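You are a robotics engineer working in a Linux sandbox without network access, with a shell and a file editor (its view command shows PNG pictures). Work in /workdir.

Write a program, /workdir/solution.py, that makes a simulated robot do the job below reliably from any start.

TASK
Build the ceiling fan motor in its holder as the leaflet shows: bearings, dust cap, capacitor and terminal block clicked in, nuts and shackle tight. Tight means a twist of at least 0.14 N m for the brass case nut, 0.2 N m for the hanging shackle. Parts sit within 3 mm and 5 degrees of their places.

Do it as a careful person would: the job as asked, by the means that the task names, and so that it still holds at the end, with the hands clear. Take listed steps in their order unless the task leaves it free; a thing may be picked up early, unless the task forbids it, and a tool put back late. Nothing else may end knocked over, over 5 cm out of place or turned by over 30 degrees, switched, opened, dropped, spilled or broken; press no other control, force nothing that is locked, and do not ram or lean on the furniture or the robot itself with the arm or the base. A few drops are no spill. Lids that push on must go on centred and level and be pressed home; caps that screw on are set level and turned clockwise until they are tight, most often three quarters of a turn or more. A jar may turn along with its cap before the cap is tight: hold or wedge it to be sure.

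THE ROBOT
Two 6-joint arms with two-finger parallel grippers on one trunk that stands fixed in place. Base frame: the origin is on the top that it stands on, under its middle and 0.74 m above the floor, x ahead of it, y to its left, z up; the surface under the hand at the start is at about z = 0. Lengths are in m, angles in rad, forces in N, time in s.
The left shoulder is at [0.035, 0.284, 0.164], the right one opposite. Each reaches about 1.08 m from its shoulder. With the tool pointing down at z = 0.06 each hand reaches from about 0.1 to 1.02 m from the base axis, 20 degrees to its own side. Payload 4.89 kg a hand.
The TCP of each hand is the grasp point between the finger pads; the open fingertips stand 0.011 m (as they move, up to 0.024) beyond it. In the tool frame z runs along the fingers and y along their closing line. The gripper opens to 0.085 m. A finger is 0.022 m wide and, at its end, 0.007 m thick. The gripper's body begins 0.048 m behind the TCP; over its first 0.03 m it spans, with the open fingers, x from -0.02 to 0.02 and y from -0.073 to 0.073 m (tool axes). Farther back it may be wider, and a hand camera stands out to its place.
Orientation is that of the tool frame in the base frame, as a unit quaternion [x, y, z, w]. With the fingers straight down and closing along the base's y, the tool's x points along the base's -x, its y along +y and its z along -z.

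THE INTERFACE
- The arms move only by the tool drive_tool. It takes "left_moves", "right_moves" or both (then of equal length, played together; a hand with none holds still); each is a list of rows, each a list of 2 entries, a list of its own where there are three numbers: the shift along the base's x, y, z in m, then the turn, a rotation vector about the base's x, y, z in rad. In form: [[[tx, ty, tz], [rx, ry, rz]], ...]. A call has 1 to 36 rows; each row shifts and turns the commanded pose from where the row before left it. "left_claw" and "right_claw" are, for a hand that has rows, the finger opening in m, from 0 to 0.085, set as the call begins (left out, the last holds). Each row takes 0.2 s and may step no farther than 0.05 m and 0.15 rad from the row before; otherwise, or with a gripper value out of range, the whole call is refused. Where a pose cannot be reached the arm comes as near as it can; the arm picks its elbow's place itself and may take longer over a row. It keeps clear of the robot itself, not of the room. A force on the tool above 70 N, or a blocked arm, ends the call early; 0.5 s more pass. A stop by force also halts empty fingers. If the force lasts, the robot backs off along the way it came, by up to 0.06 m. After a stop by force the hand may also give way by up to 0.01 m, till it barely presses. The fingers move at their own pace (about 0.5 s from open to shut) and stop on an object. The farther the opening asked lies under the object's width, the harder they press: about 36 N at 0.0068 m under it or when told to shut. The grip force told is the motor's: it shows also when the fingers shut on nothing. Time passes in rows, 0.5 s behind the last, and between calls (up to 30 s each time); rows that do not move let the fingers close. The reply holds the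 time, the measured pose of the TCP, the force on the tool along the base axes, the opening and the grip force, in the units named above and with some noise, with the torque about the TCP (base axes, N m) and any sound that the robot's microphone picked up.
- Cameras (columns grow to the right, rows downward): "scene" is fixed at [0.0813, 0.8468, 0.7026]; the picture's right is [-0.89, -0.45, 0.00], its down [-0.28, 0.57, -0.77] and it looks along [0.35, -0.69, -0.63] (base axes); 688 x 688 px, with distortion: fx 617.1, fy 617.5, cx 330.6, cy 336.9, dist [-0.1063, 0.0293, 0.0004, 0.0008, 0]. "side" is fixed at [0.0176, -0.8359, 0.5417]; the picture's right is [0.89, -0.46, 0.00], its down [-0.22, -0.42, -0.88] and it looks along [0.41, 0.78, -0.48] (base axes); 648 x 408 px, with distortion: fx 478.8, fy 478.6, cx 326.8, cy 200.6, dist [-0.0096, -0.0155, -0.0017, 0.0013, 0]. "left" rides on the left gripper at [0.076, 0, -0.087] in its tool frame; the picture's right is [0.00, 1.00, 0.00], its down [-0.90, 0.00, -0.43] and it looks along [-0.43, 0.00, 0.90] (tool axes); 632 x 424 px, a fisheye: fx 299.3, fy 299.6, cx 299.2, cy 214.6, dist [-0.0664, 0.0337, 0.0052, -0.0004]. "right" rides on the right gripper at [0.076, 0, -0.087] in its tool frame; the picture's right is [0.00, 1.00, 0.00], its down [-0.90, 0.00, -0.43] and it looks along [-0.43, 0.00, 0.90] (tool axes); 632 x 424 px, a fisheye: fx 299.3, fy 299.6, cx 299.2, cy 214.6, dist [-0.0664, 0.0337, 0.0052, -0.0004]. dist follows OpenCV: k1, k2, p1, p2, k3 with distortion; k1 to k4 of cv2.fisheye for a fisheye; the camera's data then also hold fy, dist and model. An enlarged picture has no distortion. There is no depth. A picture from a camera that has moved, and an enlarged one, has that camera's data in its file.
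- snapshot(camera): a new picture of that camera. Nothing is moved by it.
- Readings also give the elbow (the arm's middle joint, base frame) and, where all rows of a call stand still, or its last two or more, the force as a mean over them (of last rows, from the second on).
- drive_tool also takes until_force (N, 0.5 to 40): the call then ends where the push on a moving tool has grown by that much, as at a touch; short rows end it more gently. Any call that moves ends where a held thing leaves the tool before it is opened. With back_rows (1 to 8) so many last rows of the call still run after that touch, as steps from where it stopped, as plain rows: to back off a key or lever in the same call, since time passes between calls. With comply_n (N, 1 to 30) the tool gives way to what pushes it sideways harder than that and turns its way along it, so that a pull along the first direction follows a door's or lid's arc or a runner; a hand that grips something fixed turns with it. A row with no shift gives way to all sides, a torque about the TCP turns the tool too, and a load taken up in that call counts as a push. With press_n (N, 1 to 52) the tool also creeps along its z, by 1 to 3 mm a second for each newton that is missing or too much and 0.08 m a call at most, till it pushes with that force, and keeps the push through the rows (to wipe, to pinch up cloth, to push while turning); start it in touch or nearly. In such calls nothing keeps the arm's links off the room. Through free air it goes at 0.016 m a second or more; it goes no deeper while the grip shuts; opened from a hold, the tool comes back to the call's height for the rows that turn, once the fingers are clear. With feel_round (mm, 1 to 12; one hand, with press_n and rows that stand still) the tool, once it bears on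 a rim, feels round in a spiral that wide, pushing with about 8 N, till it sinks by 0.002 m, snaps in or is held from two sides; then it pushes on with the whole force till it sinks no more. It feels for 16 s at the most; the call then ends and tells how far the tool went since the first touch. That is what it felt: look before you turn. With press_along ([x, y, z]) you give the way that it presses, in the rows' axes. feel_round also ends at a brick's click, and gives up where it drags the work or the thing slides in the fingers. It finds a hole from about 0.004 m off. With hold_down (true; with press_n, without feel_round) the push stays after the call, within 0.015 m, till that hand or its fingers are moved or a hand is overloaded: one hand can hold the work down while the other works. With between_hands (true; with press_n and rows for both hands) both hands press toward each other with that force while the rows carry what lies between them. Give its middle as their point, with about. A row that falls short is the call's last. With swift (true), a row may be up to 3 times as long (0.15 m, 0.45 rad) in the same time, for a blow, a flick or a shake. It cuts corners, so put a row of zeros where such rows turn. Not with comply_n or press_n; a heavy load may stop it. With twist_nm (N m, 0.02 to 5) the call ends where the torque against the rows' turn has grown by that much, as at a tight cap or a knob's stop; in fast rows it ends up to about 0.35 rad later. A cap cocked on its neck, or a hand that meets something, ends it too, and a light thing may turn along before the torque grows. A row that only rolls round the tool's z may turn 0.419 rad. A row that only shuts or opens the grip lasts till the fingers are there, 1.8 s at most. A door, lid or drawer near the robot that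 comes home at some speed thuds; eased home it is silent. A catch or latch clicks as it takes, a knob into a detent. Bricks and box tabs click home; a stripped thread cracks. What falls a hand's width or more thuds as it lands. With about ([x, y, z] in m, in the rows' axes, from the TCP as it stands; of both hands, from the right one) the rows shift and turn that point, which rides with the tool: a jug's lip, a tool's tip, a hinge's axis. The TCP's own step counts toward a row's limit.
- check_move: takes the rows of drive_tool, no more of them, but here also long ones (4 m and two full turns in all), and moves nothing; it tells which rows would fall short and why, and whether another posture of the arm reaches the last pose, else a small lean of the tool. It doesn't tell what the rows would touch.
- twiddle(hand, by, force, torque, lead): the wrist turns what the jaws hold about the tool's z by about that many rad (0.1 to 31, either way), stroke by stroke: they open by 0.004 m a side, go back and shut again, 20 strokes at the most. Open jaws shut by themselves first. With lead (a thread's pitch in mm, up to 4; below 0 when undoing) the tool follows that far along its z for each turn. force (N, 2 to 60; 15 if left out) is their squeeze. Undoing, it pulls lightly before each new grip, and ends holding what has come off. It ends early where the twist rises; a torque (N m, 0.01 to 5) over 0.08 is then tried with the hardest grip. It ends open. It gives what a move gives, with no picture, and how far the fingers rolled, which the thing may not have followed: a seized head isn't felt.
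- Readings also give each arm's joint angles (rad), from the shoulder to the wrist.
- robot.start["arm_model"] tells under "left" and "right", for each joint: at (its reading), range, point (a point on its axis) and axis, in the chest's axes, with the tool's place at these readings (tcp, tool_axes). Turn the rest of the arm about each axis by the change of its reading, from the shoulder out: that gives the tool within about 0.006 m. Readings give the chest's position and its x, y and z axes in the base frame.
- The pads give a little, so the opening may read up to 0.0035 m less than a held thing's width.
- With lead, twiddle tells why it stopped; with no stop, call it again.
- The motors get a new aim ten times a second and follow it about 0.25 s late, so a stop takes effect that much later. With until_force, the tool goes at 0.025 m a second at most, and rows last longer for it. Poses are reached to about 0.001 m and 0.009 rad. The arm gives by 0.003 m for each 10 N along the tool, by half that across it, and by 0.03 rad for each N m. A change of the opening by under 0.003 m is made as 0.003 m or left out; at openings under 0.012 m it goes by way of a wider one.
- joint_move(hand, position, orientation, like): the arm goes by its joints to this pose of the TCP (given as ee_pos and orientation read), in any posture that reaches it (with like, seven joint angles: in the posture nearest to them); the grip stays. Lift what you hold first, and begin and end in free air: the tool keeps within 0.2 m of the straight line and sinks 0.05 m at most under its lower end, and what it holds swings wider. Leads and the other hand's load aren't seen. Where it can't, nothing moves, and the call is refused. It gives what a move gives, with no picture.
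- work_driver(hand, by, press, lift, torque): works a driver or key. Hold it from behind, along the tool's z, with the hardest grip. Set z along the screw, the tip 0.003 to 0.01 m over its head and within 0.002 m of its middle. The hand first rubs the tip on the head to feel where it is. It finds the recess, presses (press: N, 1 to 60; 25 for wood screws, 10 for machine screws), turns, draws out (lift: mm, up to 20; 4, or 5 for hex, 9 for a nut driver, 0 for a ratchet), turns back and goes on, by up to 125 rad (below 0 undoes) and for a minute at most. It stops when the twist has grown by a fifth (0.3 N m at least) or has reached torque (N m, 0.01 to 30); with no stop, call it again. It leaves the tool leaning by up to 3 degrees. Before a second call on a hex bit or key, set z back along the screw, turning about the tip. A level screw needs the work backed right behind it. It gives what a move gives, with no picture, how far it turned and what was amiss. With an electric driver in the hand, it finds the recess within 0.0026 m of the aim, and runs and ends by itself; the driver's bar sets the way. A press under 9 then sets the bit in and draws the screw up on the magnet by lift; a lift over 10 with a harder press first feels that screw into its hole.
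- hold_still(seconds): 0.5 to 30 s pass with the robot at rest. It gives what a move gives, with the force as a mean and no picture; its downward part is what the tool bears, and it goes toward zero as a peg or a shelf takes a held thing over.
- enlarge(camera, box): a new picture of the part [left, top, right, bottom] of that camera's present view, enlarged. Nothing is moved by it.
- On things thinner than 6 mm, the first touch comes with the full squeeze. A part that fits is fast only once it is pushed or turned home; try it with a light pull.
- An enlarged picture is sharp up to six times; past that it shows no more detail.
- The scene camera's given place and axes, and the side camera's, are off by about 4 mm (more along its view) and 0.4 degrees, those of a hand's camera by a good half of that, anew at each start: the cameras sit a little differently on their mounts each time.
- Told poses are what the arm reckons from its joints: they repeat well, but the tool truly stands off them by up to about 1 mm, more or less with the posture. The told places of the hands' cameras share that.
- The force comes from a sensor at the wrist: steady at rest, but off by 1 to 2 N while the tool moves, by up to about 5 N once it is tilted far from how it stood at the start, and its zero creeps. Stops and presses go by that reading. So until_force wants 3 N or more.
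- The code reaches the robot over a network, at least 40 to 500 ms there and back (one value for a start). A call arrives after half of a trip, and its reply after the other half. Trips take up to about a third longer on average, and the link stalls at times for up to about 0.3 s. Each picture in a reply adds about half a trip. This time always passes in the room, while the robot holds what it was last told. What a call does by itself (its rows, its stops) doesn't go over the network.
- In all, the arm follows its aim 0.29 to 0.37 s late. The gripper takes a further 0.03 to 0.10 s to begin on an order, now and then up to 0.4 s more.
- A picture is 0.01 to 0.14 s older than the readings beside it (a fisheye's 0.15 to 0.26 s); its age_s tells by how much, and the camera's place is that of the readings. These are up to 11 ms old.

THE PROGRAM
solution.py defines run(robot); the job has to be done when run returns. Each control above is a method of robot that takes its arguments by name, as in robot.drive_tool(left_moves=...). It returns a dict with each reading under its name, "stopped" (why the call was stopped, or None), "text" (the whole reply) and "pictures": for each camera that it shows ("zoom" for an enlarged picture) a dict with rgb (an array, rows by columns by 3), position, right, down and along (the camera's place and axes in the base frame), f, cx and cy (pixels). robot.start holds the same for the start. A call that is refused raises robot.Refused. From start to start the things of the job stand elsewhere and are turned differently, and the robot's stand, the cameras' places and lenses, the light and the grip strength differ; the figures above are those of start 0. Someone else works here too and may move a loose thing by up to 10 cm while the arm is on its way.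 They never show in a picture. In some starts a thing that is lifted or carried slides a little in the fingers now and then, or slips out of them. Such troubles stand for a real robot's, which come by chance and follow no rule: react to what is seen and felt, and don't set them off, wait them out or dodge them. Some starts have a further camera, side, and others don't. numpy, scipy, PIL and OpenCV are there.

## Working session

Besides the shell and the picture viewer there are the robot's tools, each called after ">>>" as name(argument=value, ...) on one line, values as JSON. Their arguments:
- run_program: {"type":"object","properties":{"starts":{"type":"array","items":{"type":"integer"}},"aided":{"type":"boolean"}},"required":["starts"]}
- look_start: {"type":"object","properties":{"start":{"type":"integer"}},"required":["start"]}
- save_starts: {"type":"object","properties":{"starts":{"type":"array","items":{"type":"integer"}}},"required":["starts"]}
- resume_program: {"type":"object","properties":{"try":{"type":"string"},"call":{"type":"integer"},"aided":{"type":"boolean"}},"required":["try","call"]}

Start 0 reads:
clock: 0.0
left_ee_pos: [0.5248, 0.1998, 0.3329]
left_orientation: [-0.001, 1.0, 0.0, 0.001]
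left_ft_force: [0.0, 0.0, 0.0]
left_torque: [0.0, 0.0, 0.0]
left_width: 0.085
left_grasp_force: 0.0
left_joint angles: [0.18, 0.01, 0.0, 1.595, 1.607, 1.571, 0.18]
left_elbow: [0.0631, 0.4119, 0.589]
right_ee_pos: [0.5281, -0.1896, 0.2888]
right_orientation: [0.0, 1.0, 0.0, -0.001]
right_ft_force: [0.0, 0.0, 0.0]
right_torque: [0.0, 0.0, 0.0]
right_width: 0.085
right_grasp_force: 0.1
right_joint angles: [0.197, 0.04, 0.0, 1.679, 1.717, 1.571, 0.199]
right_elbow: [0.075, -0.4101, 0.5889]
chest position: [0.0001, -0.0001, 0.164]
chest axes: [[1.0, 0.0, 0.0], [0.0, 1.0, 0.0], [0.0, 0.0, 1.0]]
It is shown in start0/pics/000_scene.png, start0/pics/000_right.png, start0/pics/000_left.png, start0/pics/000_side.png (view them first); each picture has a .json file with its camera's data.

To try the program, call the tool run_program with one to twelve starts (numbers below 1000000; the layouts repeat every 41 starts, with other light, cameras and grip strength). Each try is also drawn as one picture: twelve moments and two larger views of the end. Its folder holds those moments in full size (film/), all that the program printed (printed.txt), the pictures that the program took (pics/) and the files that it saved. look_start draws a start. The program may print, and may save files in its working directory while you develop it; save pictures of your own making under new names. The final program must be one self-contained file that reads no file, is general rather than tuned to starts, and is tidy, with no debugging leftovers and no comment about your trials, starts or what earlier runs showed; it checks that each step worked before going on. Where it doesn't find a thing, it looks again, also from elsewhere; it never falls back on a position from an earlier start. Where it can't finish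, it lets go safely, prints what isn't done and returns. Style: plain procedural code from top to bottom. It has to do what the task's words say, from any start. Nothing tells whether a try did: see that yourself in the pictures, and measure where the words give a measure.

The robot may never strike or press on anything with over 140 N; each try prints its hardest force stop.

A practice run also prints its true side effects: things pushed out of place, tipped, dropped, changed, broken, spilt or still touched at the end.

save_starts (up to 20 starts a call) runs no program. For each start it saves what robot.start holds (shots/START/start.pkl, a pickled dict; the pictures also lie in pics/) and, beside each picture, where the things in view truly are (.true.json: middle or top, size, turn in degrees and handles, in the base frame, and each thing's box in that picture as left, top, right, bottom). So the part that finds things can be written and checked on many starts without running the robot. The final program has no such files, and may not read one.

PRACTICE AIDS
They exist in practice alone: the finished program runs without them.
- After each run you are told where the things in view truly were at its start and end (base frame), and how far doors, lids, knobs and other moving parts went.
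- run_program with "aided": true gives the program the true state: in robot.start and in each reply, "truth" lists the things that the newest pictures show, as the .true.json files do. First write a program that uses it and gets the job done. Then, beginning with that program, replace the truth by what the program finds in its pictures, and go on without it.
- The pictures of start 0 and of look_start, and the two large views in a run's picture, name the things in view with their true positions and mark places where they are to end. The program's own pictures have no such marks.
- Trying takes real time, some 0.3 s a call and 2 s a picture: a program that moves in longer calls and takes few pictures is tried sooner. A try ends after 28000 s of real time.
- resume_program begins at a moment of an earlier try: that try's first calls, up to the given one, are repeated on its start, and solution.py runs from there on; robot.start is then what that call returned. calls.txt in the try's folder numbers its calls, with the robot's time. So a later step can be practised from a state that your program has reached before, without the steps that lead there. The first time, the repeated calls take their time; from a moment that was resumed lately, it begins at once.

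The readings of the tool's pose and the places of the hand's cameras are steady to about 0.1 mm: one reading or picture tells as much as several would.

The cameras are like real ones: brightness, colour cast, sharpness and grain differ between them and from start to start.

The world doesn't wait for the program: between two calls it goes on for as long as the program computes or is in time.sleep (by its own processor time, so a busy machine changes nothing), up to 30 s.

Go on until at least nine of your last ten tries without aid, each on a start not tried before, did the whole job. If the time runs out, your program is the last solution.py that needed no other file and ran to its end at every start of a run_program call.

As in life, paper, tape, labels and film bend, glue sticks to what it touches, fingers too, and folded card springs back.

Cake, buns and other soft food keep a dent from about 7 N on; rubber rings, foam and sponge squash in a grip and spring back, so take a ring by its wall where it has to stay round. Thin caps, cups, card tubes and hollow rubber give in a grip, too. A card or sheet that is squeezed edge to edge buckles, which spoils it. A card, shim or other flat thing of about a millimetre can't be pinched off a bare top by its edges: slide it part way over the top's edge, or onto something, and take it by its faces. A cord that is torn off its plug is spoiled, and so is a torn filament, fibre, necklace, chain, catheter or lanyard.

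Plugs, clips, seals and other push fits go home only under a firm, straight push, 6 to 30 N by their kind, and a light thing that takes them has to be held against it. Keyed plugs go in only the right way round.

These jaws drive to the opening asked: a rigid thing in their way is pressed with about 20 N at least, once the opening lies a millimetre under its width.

```bash
cd /workdir; ls -laR . | head -50; cat start0/pics/*.json | head -150
```

```text
.:
total 16
drwxr-xr-x  4 agent agent 4096 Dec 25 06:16 .
drwxr-xr-x 22 root  root  4096 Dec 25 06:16 ..
drwxr-xr-x  2 agent agent 4096 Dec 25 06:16 pics
drwxr-xr-x  3 agent agent 4096 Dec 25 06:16 start0

./pics:
total 8
drwxr-xr-x 2 agent agent 4096 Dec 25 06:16 .
drwxr-xr-x 4 agent agent 4096 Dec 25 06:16 ..

./start0:
total 12
drwxr-xr-x 3 agent agent 4096 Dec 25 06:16 .
drwxr-xr-x 4 agent agent 4096 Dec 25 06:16 ..
drwxr-xr-x 2 agent agent 4096 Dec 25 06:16 pics

./start0/pics:
total 1784
drwxr-xr-x 2 agent agent   4096 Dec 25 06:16 .
drwxr-xr-x 3 agent agent   4096 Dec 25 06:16 ..
-rw-r--r-- 1 agent agent    269 Jan  1  1970 000_left.json
-rw-r--r-- 1 agent agent 383392 Jan  1  1970 000_left.png
-rw-r--r-- 1 agent agent    267 Jan  1  1970 000_right.json
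-rw-r--r-- 1 agent agent 351575 Jan  1  1970 000_right.png
-rw-r--r-- 1 agent agent    276 Jan  1  1970 000_scene.json
-rw-r--r-- 1 agent agent 681883 Jan  1  1970 000_scene.png
-rw-r--r-- 1 agent agent    279 Jan  1  1970 000_side.json
-rw-r--r-- 1 agent agent 377660 Jan  1  1970 000_side.png
{"position": [0.4497, 0.2, 0.4199], "right": [-0.0002, 1.0, 0.001], "down": [0.9016, -0.0002, 0.4325], "along": [0.4325, 0.0009, -0.9016], "f": 299.3, "cx": 299.2, "cy": 214.6, "fy": 299.6, "dist": [-0.0664, 0.0337, 0.0052, -0.0004], "model": "fisheye", "age_s": 0.223}{"position": [0.4516, -0.189, 0.3755], "right": [0.002, 1.0, 0.0009], "down": [0.9025, -0.0023, 0.4306], "along": [0.4306, 0.0, -0.9025], "f": 299.3, "cx": 299.2, "cy": 214.6, "fy": 299.6, "dist": [-0.0664, 0.0337, 0.0052, -0.0004], "model": "fisheye", "age_s": 0.25}{"position": [0.0813, 0.8468, 0.7026], "right": [-0.8945, -0.447, 0.0], "down": [-0.2837, 0.5678, -0.7727], "along": [0.3454, -0.6912, -0.6347], "f": 617.1, "cx": 330.6, "cy": 336.9, "fy": 617.5, "dist": [-0.1063, 0.0293, 0.0004, 0.0008, 0], "model": "radial", "age_s": 0.056}{"position": [0.0176, -0.8359, 0.5417], "right": [0.8859, -0.4638, 0.0], "down": [-0.2221, -0.4243, -0.8779], "along": [0.4072, 0.7777, -0.4789], "f": 478.8, "cx": 326.8, "cy": 200.6, "fy": 478.6, "dist": [-0.0096, -0.0155, -0.0017, 0.0013, 0], "model": "radial", "age_s": 0.103}
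```

View /workdir/start0/pics/000_scene.png

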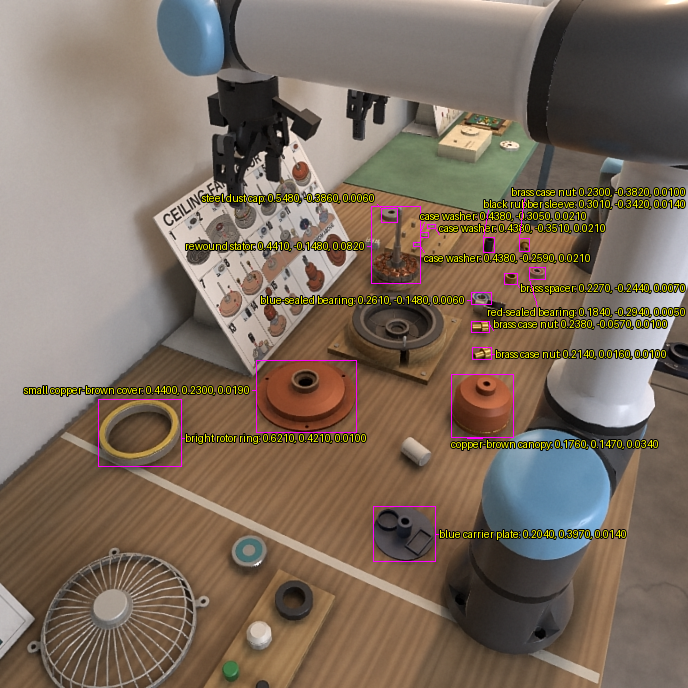

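View /workdir/start0/pics/000_right.png

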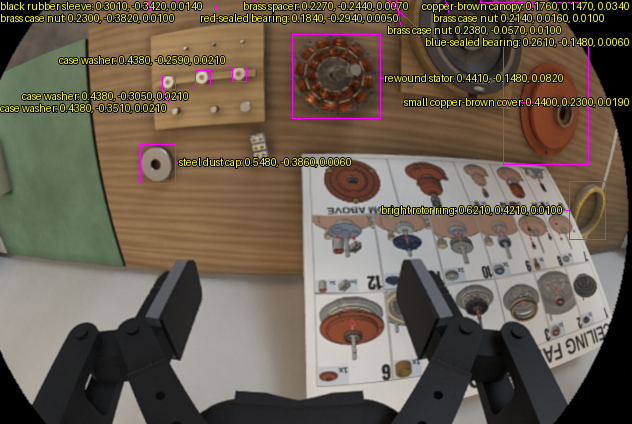

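View /workdir/start0/pics/000_left.png

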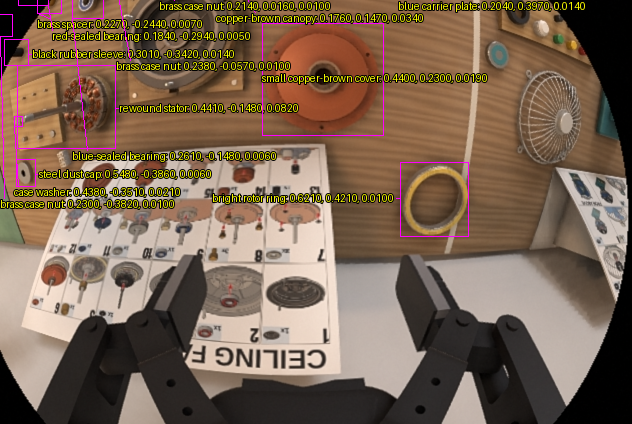

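View /workdir/start0/pics/000_side.png

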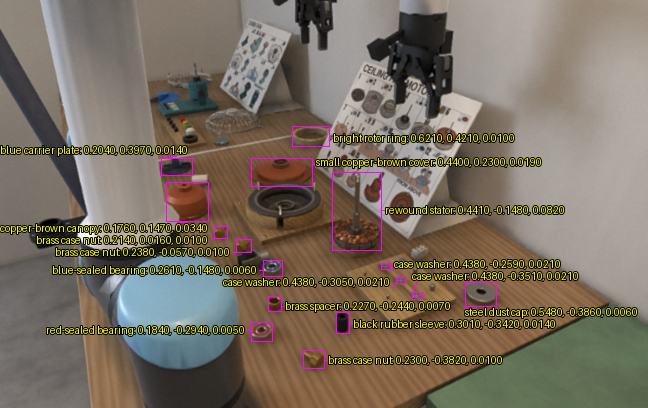

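>>> save_starts(starts=[0,1,2,3,4,5,6,7,8,9,10,11,12,13,14,15,16,17,18,19])

```text
shots/0: start.pkl, pics/000_scene.true.json, pics/000_right.true.json, pics/000_left.true.json, pics/000_side.true.json
shots/1: start.pkl, pics/000_scene.true.json, pics/000_right.true.json, pics/000_left.true.json, pics/000_side.true.json
shots/2: start.pkl, pics/000_scene.true.json, pics/000_right.true.json, pics/000_left.true.json, pics/000_side.true.json
shots/3: start.pkl, pics/000_scene.true.json, pics/000_right.true.json, pics/000_left.true.json, pics/000_side.true.json
shots/4: start.pkl, pics/000_scene.true.json, pics/000_right.true.json, pics/000_left.true.json, pics/000_side.true.json
shots/5: start.pkl, pics/000_scene.true.json, pics/000_right.true.json, pics/000_left.true.json, pics/000_side.true.json
shots/6: start.pkl, pics/000_scene.true.json, pics/000_right.true.json, pics/000_left.true.json, pics/000_side.true.json
shots/7: start.pkl, pics/000_scene.true.json, pics/000_right.true.json, pics/000_left.true.json, pics/000_side.true.json
shots/8: start.pkl, pics/000_scene.true.json, pics/000_right.true.json, pics/000_left.true.json, pics/000_side.true.json
shots/9: start.pkl, pics/000_scene.true.json, pics/000_right.true.json, pics/000_left.true.json, pics/000_side.true.json
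shots/10: start.pkl, pics/000_scene.true.json, pics/000_right.true.json, pics/000_left.true.json, pics/000_side.true.json
shots/11: start.pkl, pics/000_scene.true.json, pics/000_right.true.json, pics/000_left.true.json, pics/000_side.true.json
shots/12: start.pkl, pics/000_scene.true.json, pics/000_right.true.json, pics/000_left.true.json, pics/000_side.true.json
shots/13: start.pkl, pics/000_scene.true.json, pics/000_right.true.json, pics/000_left.true.json, pics/000_side.true.json
shots/14: start.pkl, pics/000_scene.true.json, pics/000_right.true.json, pics/000_left.true.json, pics/000_side.true.json
shots/15: start.pkl, pics/000_scene.true.json, pics/000_right.true.json, pics/000_left.true.json, pics/000_side.true.json
shots/16: start.pkl, pics/000_scene.true.json, pics/000_right.true.json, pics/000_left.true.json, pics/000_side.true.json
shots/17: start.pkl, pics/000_scene.true.json, pics/000_right.true.json, pics/000_left.true.json, pics/000_side.true.json
shots/18: start.pkl, pics/000_scene.true.json, pics/000_right.true.json, pics/000_left.true.json, pics/000_side.true.json
shots/19: start.pkl, pics/000_scene.true.json, pics/000_right.true.json, pics/000_left.true.json, pics/000_side.true.json
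```

```bash
cd /workdir; nproc; free -g; python3 -V; python3 -c "
import numpy, scipy, cv2, PIL; print(numpy.__version__, scipy.__version__, cv2.__version__, PIL.__version__)"; pip list 2>/dev/null | head -50; which gcc g++ cc
```

```text
2
               total        used        free      shared  buff/cache   available
Mem:               3           0           3           0           0           3
Swap:              0           0           0
Python 3.13.15
2.3.5 1.16.1 4.12.0 12.3.0which: no gcc in (/usr/local/sbin:/usr/local/bin:/usr/sbin:/usr/bin:/sbin:/bin)
which: no g++ in (/usr/local/sbin:/usr/local/bin:/usr/sbin:/usr/bin:/sbin:/bin)
which: no cc in (/usr/local/sbin:/usr/local/bin:/usr/sbin:/usr/bin:/sbin:/bin)
```

```bash
cd /workdir; ls shots/0 shots/0/pics; python3 -c "
import json
d=json.load(open('shots/0/pics/000_scene.true.json'))
print(type(d))
for t in (d if isinstance(d,list) else d.items()): print(t)
"; python3 -c "
import pickle
d=pickle.load(open('shots/0/start.pkl','rb'))
for k,v in d.items():
    if k!='pictures': print(k, str(v)[:2500])
print({k:list(v.keys()) for k,v in d['pictures'].items()})
"
```

```text
shots/0:
pics
start.pkl

shots/0/pics:
000_left.json
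000_left.png
000_left.true.json
000_right.json
000_right.png
000_right.true.json
000_scene.json
000_scene.png
000_scene.true.json
000_side.json
000_side.png
000_side.true.json
<class 'dict'>
('time_s', 0.0)
('things', [{'name': 'bright rotor ring', 'centre': [0.621, 0.421, 0.01], 'size': [0.12, 0.12, 0.02], 'yaw': 5.0, 'tilt': 0, 'foot_top_z': [0.0, 0.02], 'box': [98, 399, 181, 466]}, {'name': 'rewound stator', 'centre': [0.441, -0.148, 0.082], 'size': [0.097, 0.097, 0.155], 'yaw': -69.0, 'tilt': 0, 'foot_top_z': [0.004, 0.16], 'box': [371, 206, 420, 283]}, {'name': 'brass spacer', 'centre': [0.227, -0.244, 0.007], 'size': [0.022, 0.021, 0.014], 'yaw': -83.0, 'tilt': 0, 'foot_top_z': [0.0, 0.014], 'box': [504, 273, 517, 284]}, {'name': 'small copper-brown cover', 'centre': [0.44, 0.23, 0.019], 'size': [0.16, 0.16, 0.037], 'yaw': -90.0, 'tilt': 0, 'foot_top_z': [0.0, 0.037], 'box': [256, 360, 356, 432]}, {'name': 'case washer', 'centre': [0.438, -0.259, 0.021], 'size': [0.016, 0.016, 0.002], 'yaw': -90.0, 'tilt': 0, 'foot_top_z': [0.02, 0.022], 'box': [413, 242, 420, 246]}, {'name': 'case washer', 'centre': [0.438, -0.305, 0.021], 'size': [0.016, 0.016, 0.002], 'yaw': -90.0, 'tilt': 0, 'foot_top_z': [0.02, 0.022], 'box': [420, 232, 428, 237]}, {'name': 'case washer', 'centre': [0.438, -0.351, 0.021], 'size': [0.016, 0.016, 0.002], 'yaw': -90.0, 'tilt': 0, 'foot_top_z': [0.02, 0.022], 'box': [427, 224, 435, 228]}, {'name': 'blue carrier plate', 'centre': [0.204, 0.397, 0.014], 'size': [0.08, 0.08, 0.028], 'yaw': -13.0, 'tilt': 0, 'foot_top_z': [0.0, 0.028], 'box': [373, 506, 435, 561]}, {'name': 'black rubber sleeve', 'centre': [0.301, -0.342, 0.014], 'size': [0.019, 0.018, 0.027], 'yaw': -51.0, 'tilt': 0, 'foot_top_z': [0.0, 0.027], 'box': [483, 237, 494, 252]}, {'name':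 'copper-brown canopy', 'centre': [0.176, 0.147, 0.034], 'size': [0.089, 0.087, 0.068], 'yaw': 104.0, 'tilt': 0, 'foot_top_z': [0.0, 0.068], 'box': [451, 374, 513, 437]}, {'name': 'red-sealed bearing', 'centre': [0.184, -0.294, 0.005], 'size': [0.032, 0.031, 0.01], 'yaw': 33.0, 'tilt': 0, 'foot_top_z': [0.0, 0.01], 'box': [529, 267, 545, 279]}, {'name': 'brass case nut', 'centre': [0.214, 0.016, 0.01], 'size': [0.02, 0.02, 0.028], 'yaw': 49.0, 'tilt': 90, 'foot_top_z': [0.0, 0.02], 'box': [472, 347, 491, 359]}, {'name': 'brass case nut', 'centre': [0.238, -0.057, 0.01], 'size': [0.02, 0.02, 0.028], 'yaw': 30.0, 'tilt': 90, 'foot_top_z': [0.0, 0.02], 'box': [471, 321, 489, 332]}, {'name': 'brass case nut', 'centre': [0.23, -0.382, 0.01], 'size': [0.02, 0.02, 0.028], 'yaw': 114.0, 'tilt': 90, 'foot_top_z': [0.0, 0.02], 'box': [519, 238, 529, 251]}, {'name': 'blue-sealed bearing', 'centre': [0.261, -0.148, 0.006], 'size': [0.035, 0.034, 0.011], 'yaw': -2.0, 'tilt': 0, 'foot_top_z': [0.0, 0.011], 'box': [471, 292, 491, 304]}, {'name': 'steel dust cap', 'centre': [0.548, -0.386, 0.006], 'size': [0.05, 0.05, 0.012], 'yaw': 168.0, 'tilt': 0, 'foot_top_z': [0.0, 0.012], 'box': [381, 208, 397, 222]}])
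stopped None
text clock: 0.0
left_ee_pos: [0.5248, 0.1998, 0.3329]
left_orientation: [-0.001, 1.0, 0.0, 0.001]
left_ft_force: [0.0, 0.0, 0.0]
left_torque: [0.0, 0.0, 0.0]
left_width: 0.085
left_grasp_force: 0.0
left_joint angles: [0.18, 0.01, 0.0, 1.595, 1.607, 1.571, 0.18]
left_elbow: [0.0631, 0.4119, 0.589]
right_ee_pos: [0.5281, -0.1896, 0.2888]
right_orientation: [0.0, 1.0, 0.0, -0.001]
right_ft_force: [0.0, 0.0, 0.0]
right_torque: [0.0, 0.0, 0.0]
right_width: 0.085
right_grasp_force: 0.1
right_joint angles: [0.197, 0.04, 0.0, 1.679, 1.717, 1.571, 0.199]
right_elbow: [0.075, -0.4101, 0.5889]
chest position: [0.0001, -0.0001, 0.164]
chest axes: [[1.0, 0.0, 0.0], [0.0, 1.0, 0.0], [0.0, 0.0, 1.0]]
clock 0.0
left_ee_pos [0.5248, 0.1998, 0.3329]
left_orientation [-0.001, 1.0, 0.0, 0.001]
left_ft_force [0.0, 0.0, 0.0]
left_torque [0.0, 0.0, 0.0]
left_width 0.085
left_grasp_force 0.0
left_joint angles [0.18, 0.01, 0.0, 1.595, 1.607, 1.571, 0.18]
left_elbow [0.0631, 0.4119, 0.589]
right_ee_pos [0.5281, -0.1896, 0.2888]
right_orientation [0.0, 1.0, 0.0, -0.001]
right_ft_force [0.0, 0.0, 0.0]
right_torque [0.0, 0.0, 0.0]
right_width 0.085
right_grasp_force 0.1
right_joint angles [0.197, 0.04, 0.0, 1.679, 1.717, 1.571, 0.199]
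right_elbow [0.075, -0.4101, 0.5889]
chest position [0.0001, -0.0001, 0.164]
chest axes [[1.0, 0.0, 0.0], [0.0, 1.0, 0.0], [0.0, 0.0, 1.0]]
arm_model {'left': {'at': [0.1789, 0.011, 0.0, 1.59593, 1.6078, 1.57115, 0.18029], 'range': [[-2.96706, 2.96706], [-1.65806, 1.95477], [0.0, 0.0], [0.03491, 2.86234], [-1.15192, 4.76475], [-2.96706, 2.96706], [-3.05433, 3.05433]], 'point': [[0.06, 0.42, 0.0], [0.0354, 0.2842, 0.0], [0.0354, 0.2842, 0.0], [0.0633, 0.4123, 0.425], [0.4488, 0.3426, 0.4109], [0.4262, 0.2176, 0.4109], [0.5247, 0.1998, 0.311]], 'axis': [[0.0, 0.0, -1.0], [0.178, 0.984, 0.0], [0.0, 0.0, 0.0], [0.178, 0.984, 0.0], [-0.178, -0.984, 0.0], [0.984, -0.178, 0.0009], [-0.001, -0.0002, 1.0]], 'slides': [False, False, False, False, False, False, False], 'tcp': [0.5248, 0.1998, 0.1689], 'tool_axes': [[-1.0, -0.0014, -0.001], [-0.0014, 1.0, 0.0002], [0.001, 0.0002, -1.0]]}, 'right': {'at': [0.19775, 0.03944, 0.0, 1.67953, 1.71793, 1.57045, 0.19844], 'range': [[-2.96706, 2.96706], [-1.65806, 1.95477], [0.0, 0.0], [0.03491, 2.86234], [-1.15192, 4.76475], [-2.96706, 2.96706], [-3.05433, 3.05433]], 'point': [[0.06, -0.42, 0.0], [0.0329, -0.2847, 0.0], [0.0329, -0.2847, 0.0], [0.0751, -0.4098, 0.4247], [0.4552, -0.3337, 0.3668], [0.4303, -0.2092, 0.3668], [0.5282, -0.1895, 0.2667]], 'axis': [[0.0, 0.0, 1.0], [-0.1964, 0.9805, 0.0], [0.0, 0.0, 0.0], [-0.1964, 0.9805, 0.0], [0.1964, -0.9805, 0.0], [-0.9805, -0.1964, 0.001], [-0.0011, 0.0001, -1.0]], 'slides': [False, False, False, False, False, False, False], 'tcp': [0.5281, -0.1895, 0.1247], 'tool_axes': [[-1.0, 0.0008, 0.0011], [0.0008, 1.0, 0.0001], [-0.0011, 0.0001, -1.0]]}}
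{'scene': ['position', 'right', 'down', 'along', 'f', 'cx', 'cy', 'fy', 'dist', 'model', 'age_s', 'rgb'], 'right': ['position', 'right', 'down', 'along', 'f', 'cx', 'cy', 'fy', 'dist', 'model', 'age_s', 'rgb'], 'left': ['position', 'right', 'down', 'along', 'f', 'cx', 'cy', 'fy', 'dist', 'model', 'age_s', 'rgb'], 'side': ['position', 'right', 'down', 'along', 'f', 'cx', 'cy', 'fy', 'dist', 'model', 'age_s', 'rgb']}
```

```bash
cd /workdir; mkdir -p dev; python3 -c "
import cv2, numpy as np
ims=[cv2.imread(f'shots/{i}/pics/000_scene.png') for i in range(0,9)]
print([im.shape for im in ims])
ims=[cv2.resize(im,(560,560)) for im in ims]
cv2.imwrite('dev/m.png',np.vstack([np.hstack(ims[i*3:i*3+3]) for i in range(3)]))
"; python3 -c "
import json,glob,pickle
for s in range(20):
    T={}
    for f in glob.glob(f'shots/{s}/pics/*.true.json'):
        for t in json.load(open(f))['things']:
            T[(t['name'],tuple(t['centre']))]=t
    d=pickle.load(open(f'shots/{s}/start.pkl','rb'))
    print(s,len(T),list(d['pictures']),d['left_ee_pos'],d['right_ee_pos'],d['chest position'], d['pictures']['scene']['position'])
    if s<5:
        for k in sorted(T): print('    ',k,T[k]['size'],T[k]['yaw'],T[k]['tilt'])
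"
```

```text
[(688, 688, 3), (688, 688, 3), (688, 688, 3), (688, 688, 3), (688, 688, 3), (688, 688, 3), (688, 688, 3), (688, 688, 3), (688, 688, 3)]
0 16 ['scene', 'right', 'left', 'side'] [0.5248, 0.1998, 0.3329] [0.5281, -0.1896, 0.2888] [0.0001, -0.0001, 0.164] [0.0813 0.8468 0.7026]
     ('black rubber sleeve', (0.301, -0.342, 0.014)) [0.019, 0.018, 0.027] -51.0 0
     ('blue carrier plate', (0.204, 0.397, 0.014)) [0.08, 0.08, 0.028] -13.0 0
     ('blue-sealed bearing', (0.261, -0.148, 0.006)) [0.035, 0.034, 0.011] -2.0 0
     ('brass case nut', (0.214, 0.016, 0.01)) [0.02, 0.02, 0.028] 49.0 90
     ('brass case nut', (0.23, -0.382, 0.01)) [0.02, 0.02, 0.028] 114.0 90
     ('brass case nut', (0.238, -0.057, 0.01)) [0.02, 0.02, 0.028] 30.0 90
     ('brass spacer', (0.227, -0.244, 0.007)) [0.022, 0.021, 0.014] -83.0 0
     ('bright rotor ring', (0.621, 0.421, 0.01)) [0.12, 0.12, 0.02] 5.0 0
     ('case washer', (0.438, -0.351, 0.021)) [0.016, 0.016, 0.002] -90.0 0
     ('case washer', (0.438, -0.305, 0.021)) [0.016, 0.016, 0.002] -90.0 0
     ('case washer', (0.438, -0.259, 0.021)) [0.016, 0.016, 0.002] -90.0 0
     ('copper-brown canopy', (0.176, 0.147, 0.034)) [0.089, 0.087, 0.068] 104.0 0
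     ('red-sealed bearing', (0.184, -0.294, 0.005)) [0.032, 0.031, 0.01] 33.0 0
     ('rewound stator', (0.441, -0.148, 0.082)) [0.097, 0.097, 0.155] -69.0 0
     ('small copper-brown cover', (0.44, 0.23, 0.019)) [0.16, 0.16, 0.037] -90.0 0
     ('steel dust cap', (0.548, -0.386, 0.006)) [0.05, 0.05, 0.012] 168.0 0
1 16 ['scene', 'right', 'left', 'side'] [0.5476, 0.1216, 0.3547] [0.5923, -0.4918, 0.3016] [0.0002, -0.0002, 0.1642] [0.3231 0.7755 0.7408]
     ('black rubber sleeve', (0.556, -0.421, 0.014)) [0.019, 0.018, 0.027] 17.0 0
     ('blue carrier plate', (0.138, -0.017, 0.014)) [0.08, 0.08, 0.028] 60.0 0
     ('blue-sealed bearing', (0.168, -0.118, 0.006)) [0.035, 0.034, 0.011] -73.0 0
     ('brass case nut', (0.229, -0.309, 0.01)) [0.02, 0.02, 0.028] 137.0 90
     ('brass case nut', (0.379, -0.471, 0.01)) [0.02, 0.02, 0.028] -30.0 90
     ('brass case nut', (0.552, -0.324, 0.01)) [0.02, 0.02, 0.028] -178.0 90
     ('brass spacer', (0.339, -0.334, 0.01)) [0.022, 0.021, 0.014] 85.0 90
     ('bright rotor ring', (0.311, 0.355, 0.01)) [0.12, 0.12, 0.02] 80.0 0
     ('case washer', (0.427, -0.308, 0.021)) [0.016, 0.016, 0.002] -89.0 0
     ('case washer', (0.428, -0.4, 0.021)) [0.016, 0.016, 0.002] -89.0 0
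     ('case washer', (0.428, -0.354, 0.021)) [0.016, 0.016, 0.002] -89.0 0
     ('copper-brown canopy', (0.252, 0.205, 0.034)) [0.089, 0.087, 0.068] 52.0 0
     ('red-sealed bearing', (0.28, -0.309, 0.005)) [0.032, 0.031, 0.01] 6.0 0
     ('rewound stator', (0.46, -0.209, 0.082)) [0.097, 0.097, 0.155] -96.0 0
     ('small copper-brown cover', (0.417, 0.178, 0.019)) [0.16, 0.16, 0.037] -93.0 0
     ('steel dust cap', (0.487, -0.489, 0.006)) [0.05, 0.05, 0.012] -68.0 0
2 16 ['scene', 'right', 'left', 'side'] [0.5695, 0.2792, 0.3317] [0.5162, -0.2191, 0.2835] [0.0, 0.0001, 0.164] [ 0.4499 -0.9516  0.3457]
     ('black rubber sleeve', (0.567, -0.337, 0.014)) [0.019, 0.018, 0.027] -31.0 0
     ('blue carrier plate', (0.444, 0.365, 0.014)) [0.08, 0.08, 0.028] -161.0 0
     ('blue-sealed bearing', (0.157, -0.143, 0.006)) [0.035, 0.034, 0.011] 17.0 0
     ('brass case nut', (0.112, -0.17, 0.01)) [0.02, 0.02, 0.028] -14.0 90
     ('brass case nut', (0.244, -0.052, 0.01)) [0.02, 0.02, 0.028] 119.0 90
     ('brass case nut', (0.313, -0.272, 0.01)) [0.02, 0.02, 0.028] -32.0 90
     ('brass spacer', (0.151, -0.223, 0.01)) [0.022, 0.021, 0.014] -53.0 90
     ('bright rotor ring', (0.592, 0.391, 0.01)) [0.12, 0.12, 0.02] 19.0 0
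     ('case washer', (0.435, -0.387, 0.021)) [0.016, 0.016, 0.002] -90.0 0
     ('case washer', (0.435, -0.341, 0.021)) [0.016, 0.016, 0.002] -90.0 0
     ('case washer', (0.435, -0.295, 0.021)) [0.016, 0.016, 0.002] -90.0 0
     ('copper-brown canopy', (0.15, 0.023, 0.034)) [0.089, 0.087, 0.068] -16.0 0
     ('red-sealed bearing', (0.484, 0.022, 0.005)) [0.032, 0.031, 0.01] -47.0 0
     ('rewound stator', (0.395, -0.197, 0.082)) [0.097, 0.097, 0.155] -91.0 0
     ('small copper-brown cover', (0.401, 0.198, 0.019)) [0.16, 0.16, 0.037] -103.0 0
     ('steel dust cap', (0.118, -0.25, 0.006)) [0.05, 0.05, 0.012] -179.0 0
3 16 ['scene', 'right', 'left', 'side'] [0.6432, 0.2576, 0.2646] [0.6309, -0.3223, 0.3027] [0.0, -0.0, 0.164] [ 0.0496 -0.9114  0.4287]
     ('black rubber sleeve', (0.574, -0.282, 0.014)) [0.019, 0.018, 0.027] 176.0 0
     ('blue carrier plate', (0.31, 0.378, 0.014)) [0.08, 0.08, 0.028] 90.0 0
     ('blue-sealed bearing', (0.267, -0.305, 0.006)) [0.035, 0.034, 0.011] 126.0 0
     ('brass case nut', (0.24, -0.161, 0.01)) [0.02, 0.02, 0.028] 173.0 90
     ('brass case nut', (0.335, -0.206, 0.01)) [0.02, 0.02, 0.028] 156.0 90
     ('brass case nut', (0.399, -0.479, 0.022)) [0.02, 0.02, 0.028] -83.0 90
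     ('brass spacer', (0.234, -0.273, 0.007)) [0.022, 0.021, 0.014] 39.0 0
     ('bright rotor ring', (0.564, 0.387, 0.01)) [0.12, 0.12, 0.02] 50.0 0
     ('case washer', (0.404, -0.345, 0.021)) [0.016, 0.016, 0.002] -68.0 0
     ('case washer', (0.421, -0.388, 0.021)) [0.016, 0.016, 0.002] -68.0 0
     ('case washer', (0.439, -0.43, 0.021)) [0.016, 0.016, 0.002] -68.0 0
     ('copper-brown canopy', (0.114, 0.095, 0.034)) [0.089, 0.087, 0.068] 40.0 0
     ('red-sealed bearing', (0.314, -0.153, 0.005)) [0.032, 0.031, 0.01] -13.0 0
     ('rewound stator', (0.436, -0.203, 0.082)) [0.097, 0.097, 0.155] -107.0 0
     ('small copper-brown cover', (0.425, 0.176, 0.019)) [0.16, 0.16, 0.037] -94.0 0
     ('steel dust cap', (0.216, -0.06, 0.006)) [0.05, 0.05, 0.012] -51.0 0
4 16 ['scene', 'right', 'left', 'side'] [0.6354, 0.082, 0.2949] [0.5652, -0.4551, 0.3616] [-0.0002, 0.0, 0.1641] [ 0.4162 -1.0367  0.3805]
     ('black rubber sleeve', (0.213, -0.353, 0.014)) [0.019, 0.018, 0.027] 167.0 0
     ('blue carrier plate', (0.245, 0.229, 0.014)) [0.08, 0.08, 0.028] 88.0 0
     ('blue-sealed bearing', (0.265, -0.379, 0.006)) [0.035, 0.034, 0.011] 54.0 0
     ('brass case nut', (0.284, -0.264, 0.01)) [0.02, 0.02, 0.028] 165.0 90
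     ('brass case nut', (0.404, -0.508, 0.01)) [0.02, 0.02, 0.028] -173.0 90
     ('brass case nut', (0.487, -0.438, 0.01)) [0.02, 0.02, 0.028] -125.0 90
     ('brass spacer', (0.213, -0.484, 0.007)) [0.022, 0.021, 0.014] 25.0 0
     ('bright rotor ring', (0.533, 0.332, 0.01)) [0.12, 0.12, 0.02] 109.0 0
     ('case washer', (0.374, -0.439, 0.021)) [0.016, 0.016, 0.002] -91.0 0
     ('case washer', (0.374, -0.393, 0.021)) [0.016, 0.016, 0.002] -91.0 0
     ('case washer', (0.375, -0.347, 0.021)) [0.016, 0.016, 0.002] -91.0 0
     ('copper-brown canopy', (0.143, 0.087, 0.034)) [0.089, 0.087, 0.068] -116.0 0
     ('red-sealed bearing', (0.437, -0.076, 0.005)) [0.032, 0.031, 0.01] 63.0 0
     ('rewound stator', (0.407, -0.244, 0.082)) [0.097, 0.097, 0.155] -78.0 0
     ('small copper-brown cover', (0.383, 0.138, 0.019)) [0.16, 0.16, 0.037] -89.0 0
     ('steel dust cap', (0.184, -0.077, 0.006)) [0.05, 0.05, 0.012] -179.0 0
5 16 ['scene', 'right', 'left', 'side'] [0.4749, 0.0052, 0.2745] [0.5308, -0.4051, 0.3432] [-0.0001, 0.0001, 0.1639] [ 0.0566 -0.9003  0.7147]
6 16 ['scene', 'right', 'left', 'side'] [0.5608, 0.015, 0.3444] [0.2231, -0.9122, 0.3173] [-0.0, 0.0001, 0.1639] [0.4156 0.0287 1.2195]
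7 16 ['scene', 'right', 'left', 'side'] [0.5372, 0.165, 0.3252] [0.6174, -0.3252, 0.3373] [0.0002, -0.0, 0.1642] [ 0.3591 -0.1327  1.1357]
8 16 ['scene', 'right', 'left', 'side'] [0.5449, 0.1364, 0.3303] [0.2322, -0.7463, 0.3103] [0.0001, -0.0, 0.164] [0.4028 0.7005 0.7062]
9 16 ['scene', 'right', 'left', 'side'] [0.5437, 0.1387, 0.351] [0.493, -0.2669, 0.2974] [0.0001, 0.0, 0.164] [0.4382 0.7741 0.8052]
10 16 ['scene', 'right', 'left', 'side'] [0.5342, 0.172, 0.269] [0.5625, -0.2295, 0.3542] [0.0001, -0.0001, 0.164] [ 0.2206 -0.1418  1.1782]
11 16 ['scene', 'right', 'left', 'side'] [0.5557, 0.0759, 0.3321] [0.5765, -0.5371, 0.3547] [-0.0001, -0.0001, 0.1642] [-0.069   1.1082  0.8552]
12 16 ['scene', 'right', 'left', 'side'] [0.6082, 0.1684, 0.2867] [0.5728, -0.3929, 0.2943] [-0.0, 0.0001, 0.1641] [0.4307 0.7782 0.683 ]
13 16 ['scene', 'right', 'left', 'side'] [0.547, 0.1264, 0.3557] [0.4866, -0.2794, 0.3603] [0.0001, -0.0001, 0.1641] [-0.0262 -0.7609  0.6588]
14 16 ['scene', 'right', 'left', 'side'] [0.5283, 0.1901, 0.3206] [0.6065, -0.26, 0.3421] [0.0001, 0.0, 0.1639] [ 0.2712 -0.854   0.7097]
15 16 ['scene', 'right', 'left', 'side'] [0.5558, 0.0752, 0.3012] [0.5282, -0.4501, 0.283] [-0.0, -0.0003, 0.1642] [ 0.1684 -1.2449  0.8035]
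16 16 ['scene', 'right', 'left', 'side'] [0.5327, 0.1754, 0.2807] [0.4598, -0.32, 0.3297] [-0.0001, -0.0001, 0.1639] [ 0.5806 -1.4276  1.1908]
17 16 ['scene', 'right', 'left', 'side'] [0.6395, 0.3551, 0.3309] [0.5385, -0.1547, 0.2835] [0.0, 0.0001, 0.164] [ 0.1477 -0.12    1.0857]
18 16 ['scene', 'right', 'left', 'side'] [0.6166, 0.1291, 0.2699] [0.5982, -0.3737, 0.3568] [0.0, 0.0002, 0.164] [ 0.0823 -0.1394  1.1033]
19 16 ['scene', 'right', 'left', 'side'] [0.633, 0.2108, 0.2872] [0.5255, -0.1956, 0.2847] [-0.0001, -0.0001, 0.1642] [ 0.0792 -0.055   1.1376]
```

View /workdir/dev/m.png

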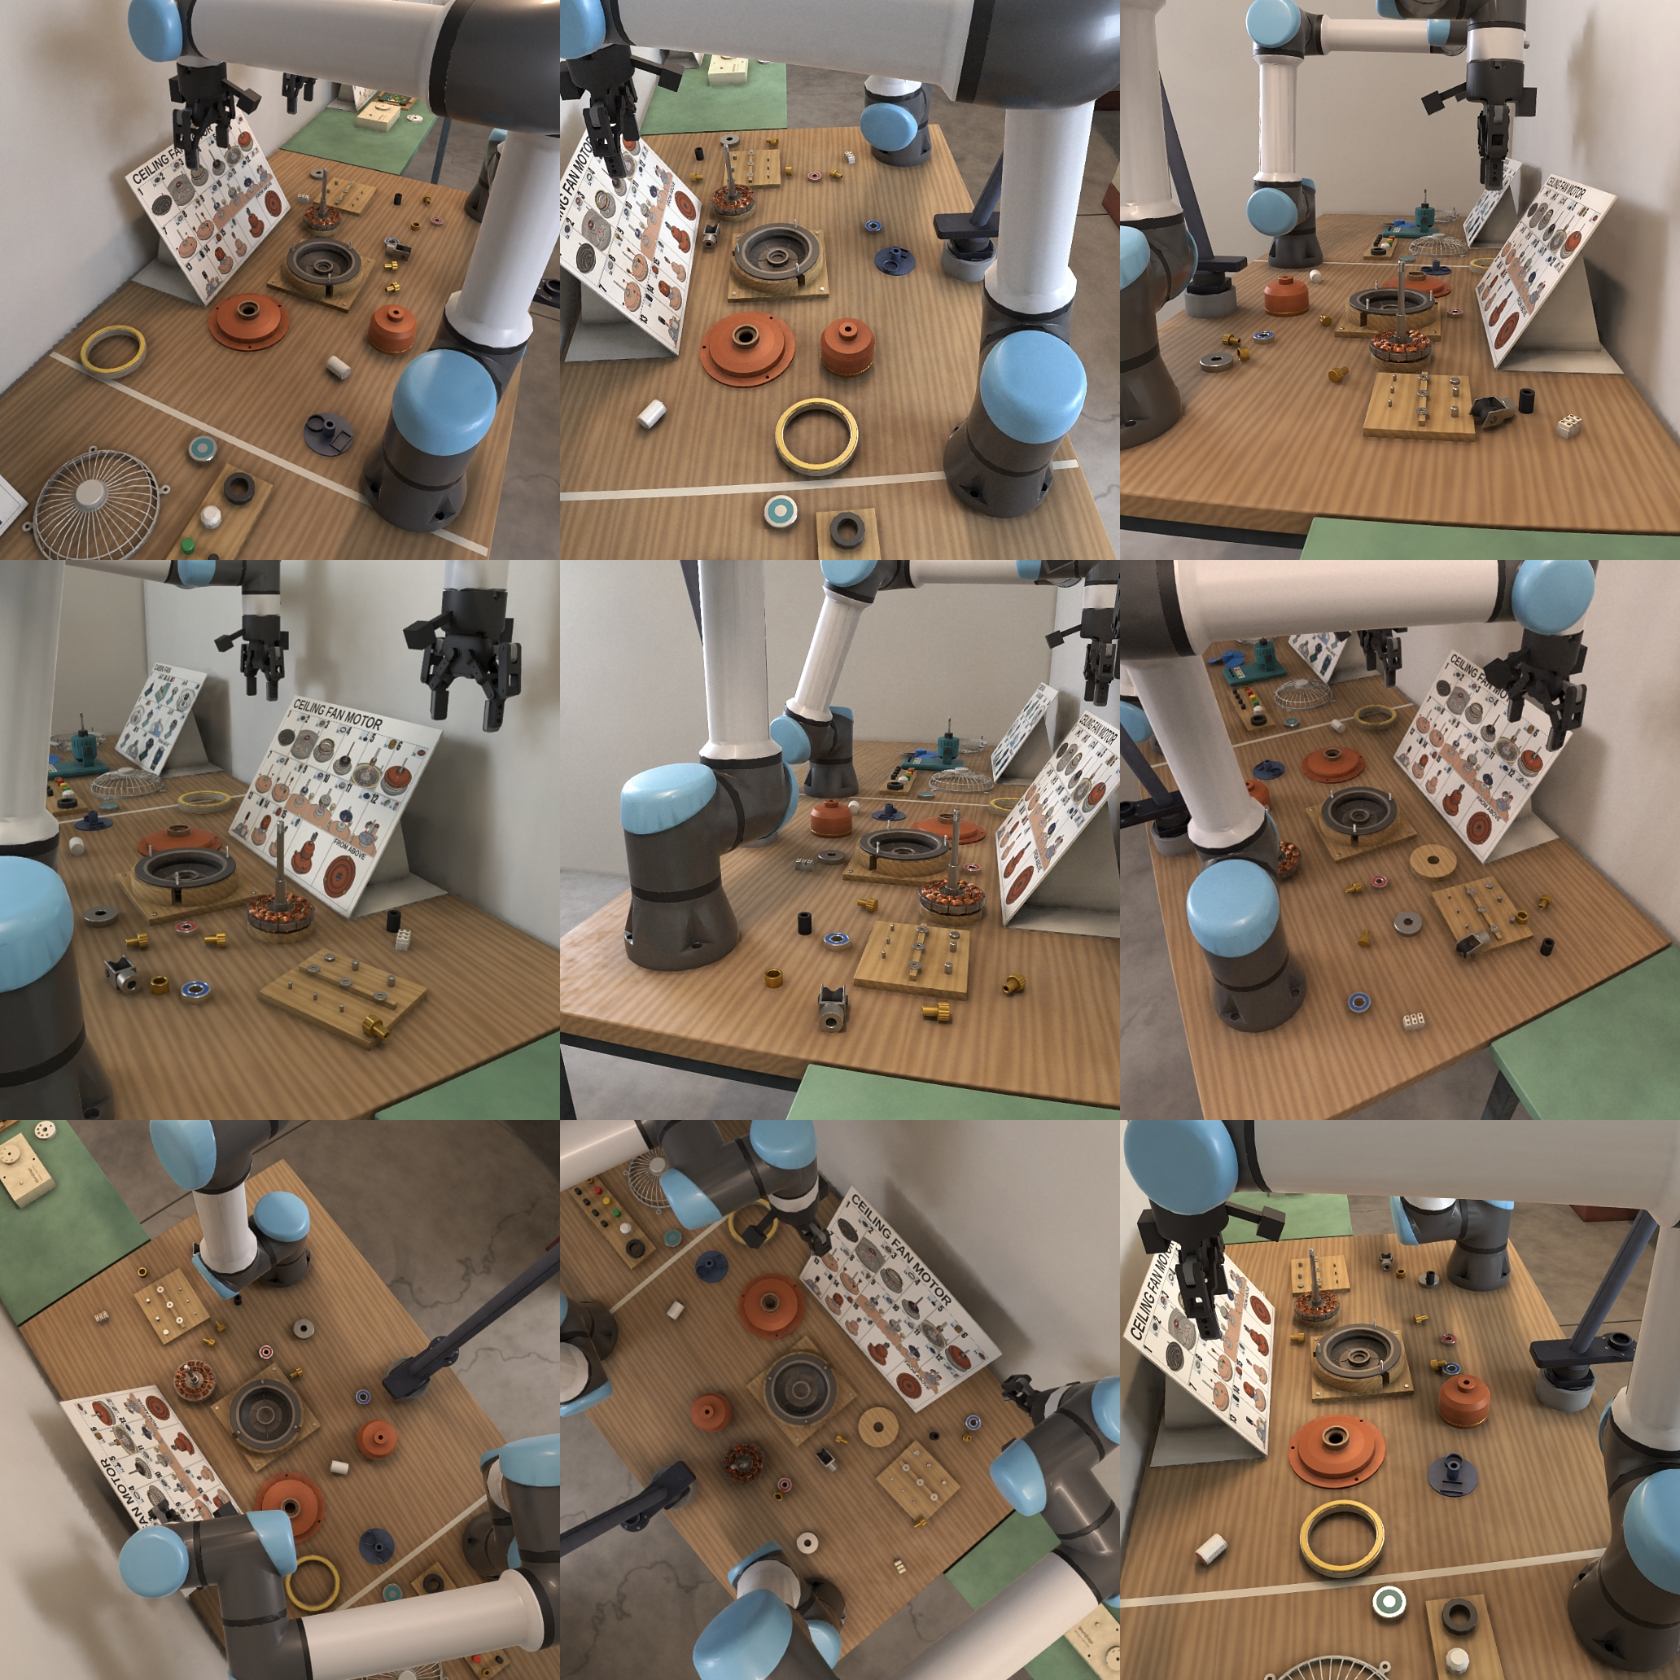

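```bash
cd /workdir; cat > solution.py <<'EOF'
import numpy as np, cv2, json, pickle
from scipy.spatial.transform import Rotation as Ro

def save(name, pic):
    cv2.imwrite(name + '.png', pic['rgb'][:, :, ::-1])
    json.dump({k: v for k, v in pic.items() if k != 'rgb'}, open(name + '.json', 'w'))

def run(robot):
    s = robot.start
    print(s.keys())
    print(json.dumps(s.get('truth'))[:6000])
    r = robot.drive_tool(left_moves=[[[0, 0.02, 0], [0, 0, 0]]] * 10, right_moves=[[[-0.02, -0.01, 0], [0, 0, 0]]] * 10)
    print(r['text']); print(r.keys(), list(r['pictures']))
    # left camera faces the leaflet
    along = np.array([0.85, 0, -0.52]); along /= np.linalg.norm(along)
    ang = np.arctan2(along[0], -along[2]) - np.arcsin(0.4325)
    R = Ro.from_rotvec([0, -ang, 0]) * Ro.from_quat([0, 1, 0, 0])
    cam = np.array([0.33, 0.0, 0.36])
    p = cam - R.apply([0.076, 0, -0.087])
    r = robot.joint_move(hand='left', position=list(p), orientation=list(R.as_quat()))
    print(r['text'])
    r = robot.snapshot(camera='left'); save('full', r['pictures']['left'])
    for i, x in enumerate(range(120, 480, 90)):
        for j, y in enumerate(range(40, 340, 75)):
            r = robot.enlarge(camera='left', box=[x, y, x + 110, y + 90])
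            save(f'z{j}{i}', r['pictures']['zoom'])
    print(r['text'])
EOF
```

```text
(no output)
```

>>> run_program(starts=[0], aided=true)

```text
start 0: the program crashed; ended at 6 s after 3 calls; force stops 0; side effects: none; picture: runs/002_start0/film.png
truly, at the start (base frame, m): bright rotor ring middle [0.621, 0.421, 0.01], turned 5.0 degrees; rewound stator middle [0.441, -0.148, 0.082], turned -69.0 degrees; brass spacer middle [0.227, -0.244, 0.007], turned -83.0 degrees; small copper-brown cover middle [0.44, 0.23, 0.019], turned -90.0 degrees; case washer middle [0.438, -0.259, 0.021], turned -90.0 degrees; case washer middle [0.438, -0.305, 0.021], turned -90.0 degrees; case washer middle [0.438, -0.351, 0.021], turned -90.0 degrees; blue carrier plate middle [0.204, 0.397, 0.014], turned -13.0 degrees; black rubber sleeve middle [0.301, -0.342, 0.014], turned -51.0 degrees; copper-brown canopy middle [0.176, 0.147, 0.034], turned 104.0 degrees; red-sealed bearing middle [0.184, -0.294, 0.005], turned 33.0 degrees; brass case nut middle [0.214, 0.016, 0.01], turned 49.0 degrees; brass case nut middle [0.238, -0.057, 0.01], turned 30.0 degrees; brass case nut middle [0.23, -0.382, 0.01], turned 114.0 degrees; blue-sealed bearing middle [0.261, -0.148, 0.006], turned -2.0 degrees; steel dust cap middle [0.548, -0.386, 0.006], turned 168.0 degrees
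truly, at the end (base frame, m): bright rotor ring middle [0.621, 0.421, 0.01], turned 5.0 degrees; rewound stator middle [0.441, -0.148, 0.082], turned -69.0 degrees; brass spacer middle [0.227, -0.244, 0.007], turned -83.0 degrees; small copper-brown cover middle [0.44, 0.23, 0.019], turned -90.0 degrees; case washer middle [0.438, -0.259, 0.021], turned -90.0 degrees; case washer middle [0.438, -0.305, 0.021], turned -90.0 degrees; case washer middle [0.438, -0.351, 0.021], turned -90.0 degrees; blue carrier plate middle [0.204, 0.397, 0.014], turned -13.0 degrees; black rubber sleeve middle [0.301, -0.342, 0.014], turned -51.0 degrees; copper-brown canopy middle [0.176, 0.147, 0.034], turned 104.0 degrees; red-sealed bearing middle [0.184, -0.294, 0.005], turned 33.0 degrees; brass case nut middle [0.214, 0.016, 0.01], turned 49.0 degrees; brass case nut middle [0.238, -0.057, 0.01], turned 30.0 degrees; brass case nut middle [0.23, -0.382, 0.01], turned 114.0 degrees; blue-sealed bearing middle [0.261, -0.148, 0.006], turned -2.0 degrees; steel dust cap middle [0.548, -0.386, 0.006], turned 168.0 degrees
joint angles', 'right_elbow', "left joints allow a turn about the tool's z of", "right joints allow a turn about the tool's z of", 'chest position', 'chest axes', 'truth', 'pictures']) []
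clock: 5.2
left_ee_pos: [0.4407, -0.0003, 0.3279]
left_orientation: [0.001, 0.959, 0.001, 0.284]
left_ft_force: [-0.8, -0.2, -1.1]
left_torque: [0.07, -0.22, -0.02]
left_width: 0.085
left_grasp_force: 0.1
left_joint angles: [0.759, 0.002, 0.0, 1.829, 2.271, 1.957, 0.672]
left_elbow: [0.056, 0.4141, 0.589]
right_ee_pos: [0.328, -0.2896, 0.2883]
right_orientation: [0.001, 1.0, 0.0, -0.001]
right_ft_force: [0.0, -0.1, 0.1]
right_torque: [0.02, 0.0, -0.02]
right_width: 0.085
right_grasp_force: 0.0
right_joint angles: [-0.014, -0.559, 0.0, 2.114, 1.553, 1.571, -0.012]
right_elbow: [-0.1652, -0.4101, 0.5239]
chest position: [0.0, -0.0001, 0.164]
chest axes: [[1.0, 0.0, 0.0], [0.0, 1.0, 0.0], [0.0, 0.0, 1.0]]
Traceback (most recent call last):
  File "solution.py", line 22, in run
    r = robot.snapshot(camera='left'); save('full', r['pictures']['left'])
                                       ~~~~^^^^^^^^^^^^^^^^^^^^^^^^^^^^^^^
  File "solution.py", line 6, in save
    json.dump({k: v for k, v in pic.items() if k != 'rgb'}, open(name + '.json', 'w'))
    ~~~~~~~~~^^^^^^^^^^^^^^^^^^^^^^^^^^^^^^^^^^^^^^^^^^^^^^^^^^^^^^^^^^^^^^^^^^^^^^^^^
TypeError: Object of type ndarray is not JSON serializable
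```

```bash
cd /workdir; sed -i "s/open(name + '.json', 'w'))/open(name + '.json', 'w'), default=lambda a: np.asarray(a).tolist())/; /print(s.keys/d; /print(json.dumps(s.get/d; /print(r\['text'\])/d" solution.py; find runs | head -30; cat runs/002_start0/calls.txt | cut -c1-300; grep -o "\"left joints[^,]*" runs/002_start0/printed.txt | head; grep "allow" runs/002_start0/printed.txt | cut -c1-200
```

```text
runs
runs/002_start0
runs/002_start0/full.png
runs/002_start0/film
runs/002_start0/film/04_5s.png
runs/002_start0/film/05_5s.png
runs/002_start0/film/03_5s.png
runs/002_start0/film/01_0s.png
runs/002_start0/film/11_6s.png
runs/002_start0/film/08_5s.png
runs/002_start0/film/02_0s.png
runs/002_start0/film/07_5s.png
runs/002_start0/film/00_0s.png
runs/002_start0/film/06_5s.png
runs/002_start0/film/10_6s.png
runs/002_start0/film/09_6s.png
runs/002_start0/calls.txt
runs/002_start0/solution.py
runs/002_start0/printed.txt
runs/002_start0/full.json
runs/002_start0/pics
runs/002_start0/pics/000_scene.png
runs/002_start0/pics/000_left.json
runs/002_start0/pics/000_left.png
runs/002_start0/pics/000_scene.json
runs/002_start0/pics/004_left.json
runs/002_start0/pics/004_left.png
runs/002_start0/pics/000_right.png
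runs/002_start0/pics/000_side.json
runs/002_start0/pics/000_right.json
1 2.8 s drive_tool
2 5.2 s joint_move
3 5.6 s snapshot
"left joints allow a turn about the tool's z of"
left joints allow a turn about the tool's z of: [2.793, -3.316]
right joints allow a turn about the tool's z of: [2.967, -2.967]
dict_keys(['stopped', 'text', 'clock', 'left_ee_pos', 'left_orientation', 'left_ft_force', 'left_torque', 'left_width', 'left_grasp_force', 'left_joint angles', 'left_elbow', 'right_ee_pos', 'right_or
```

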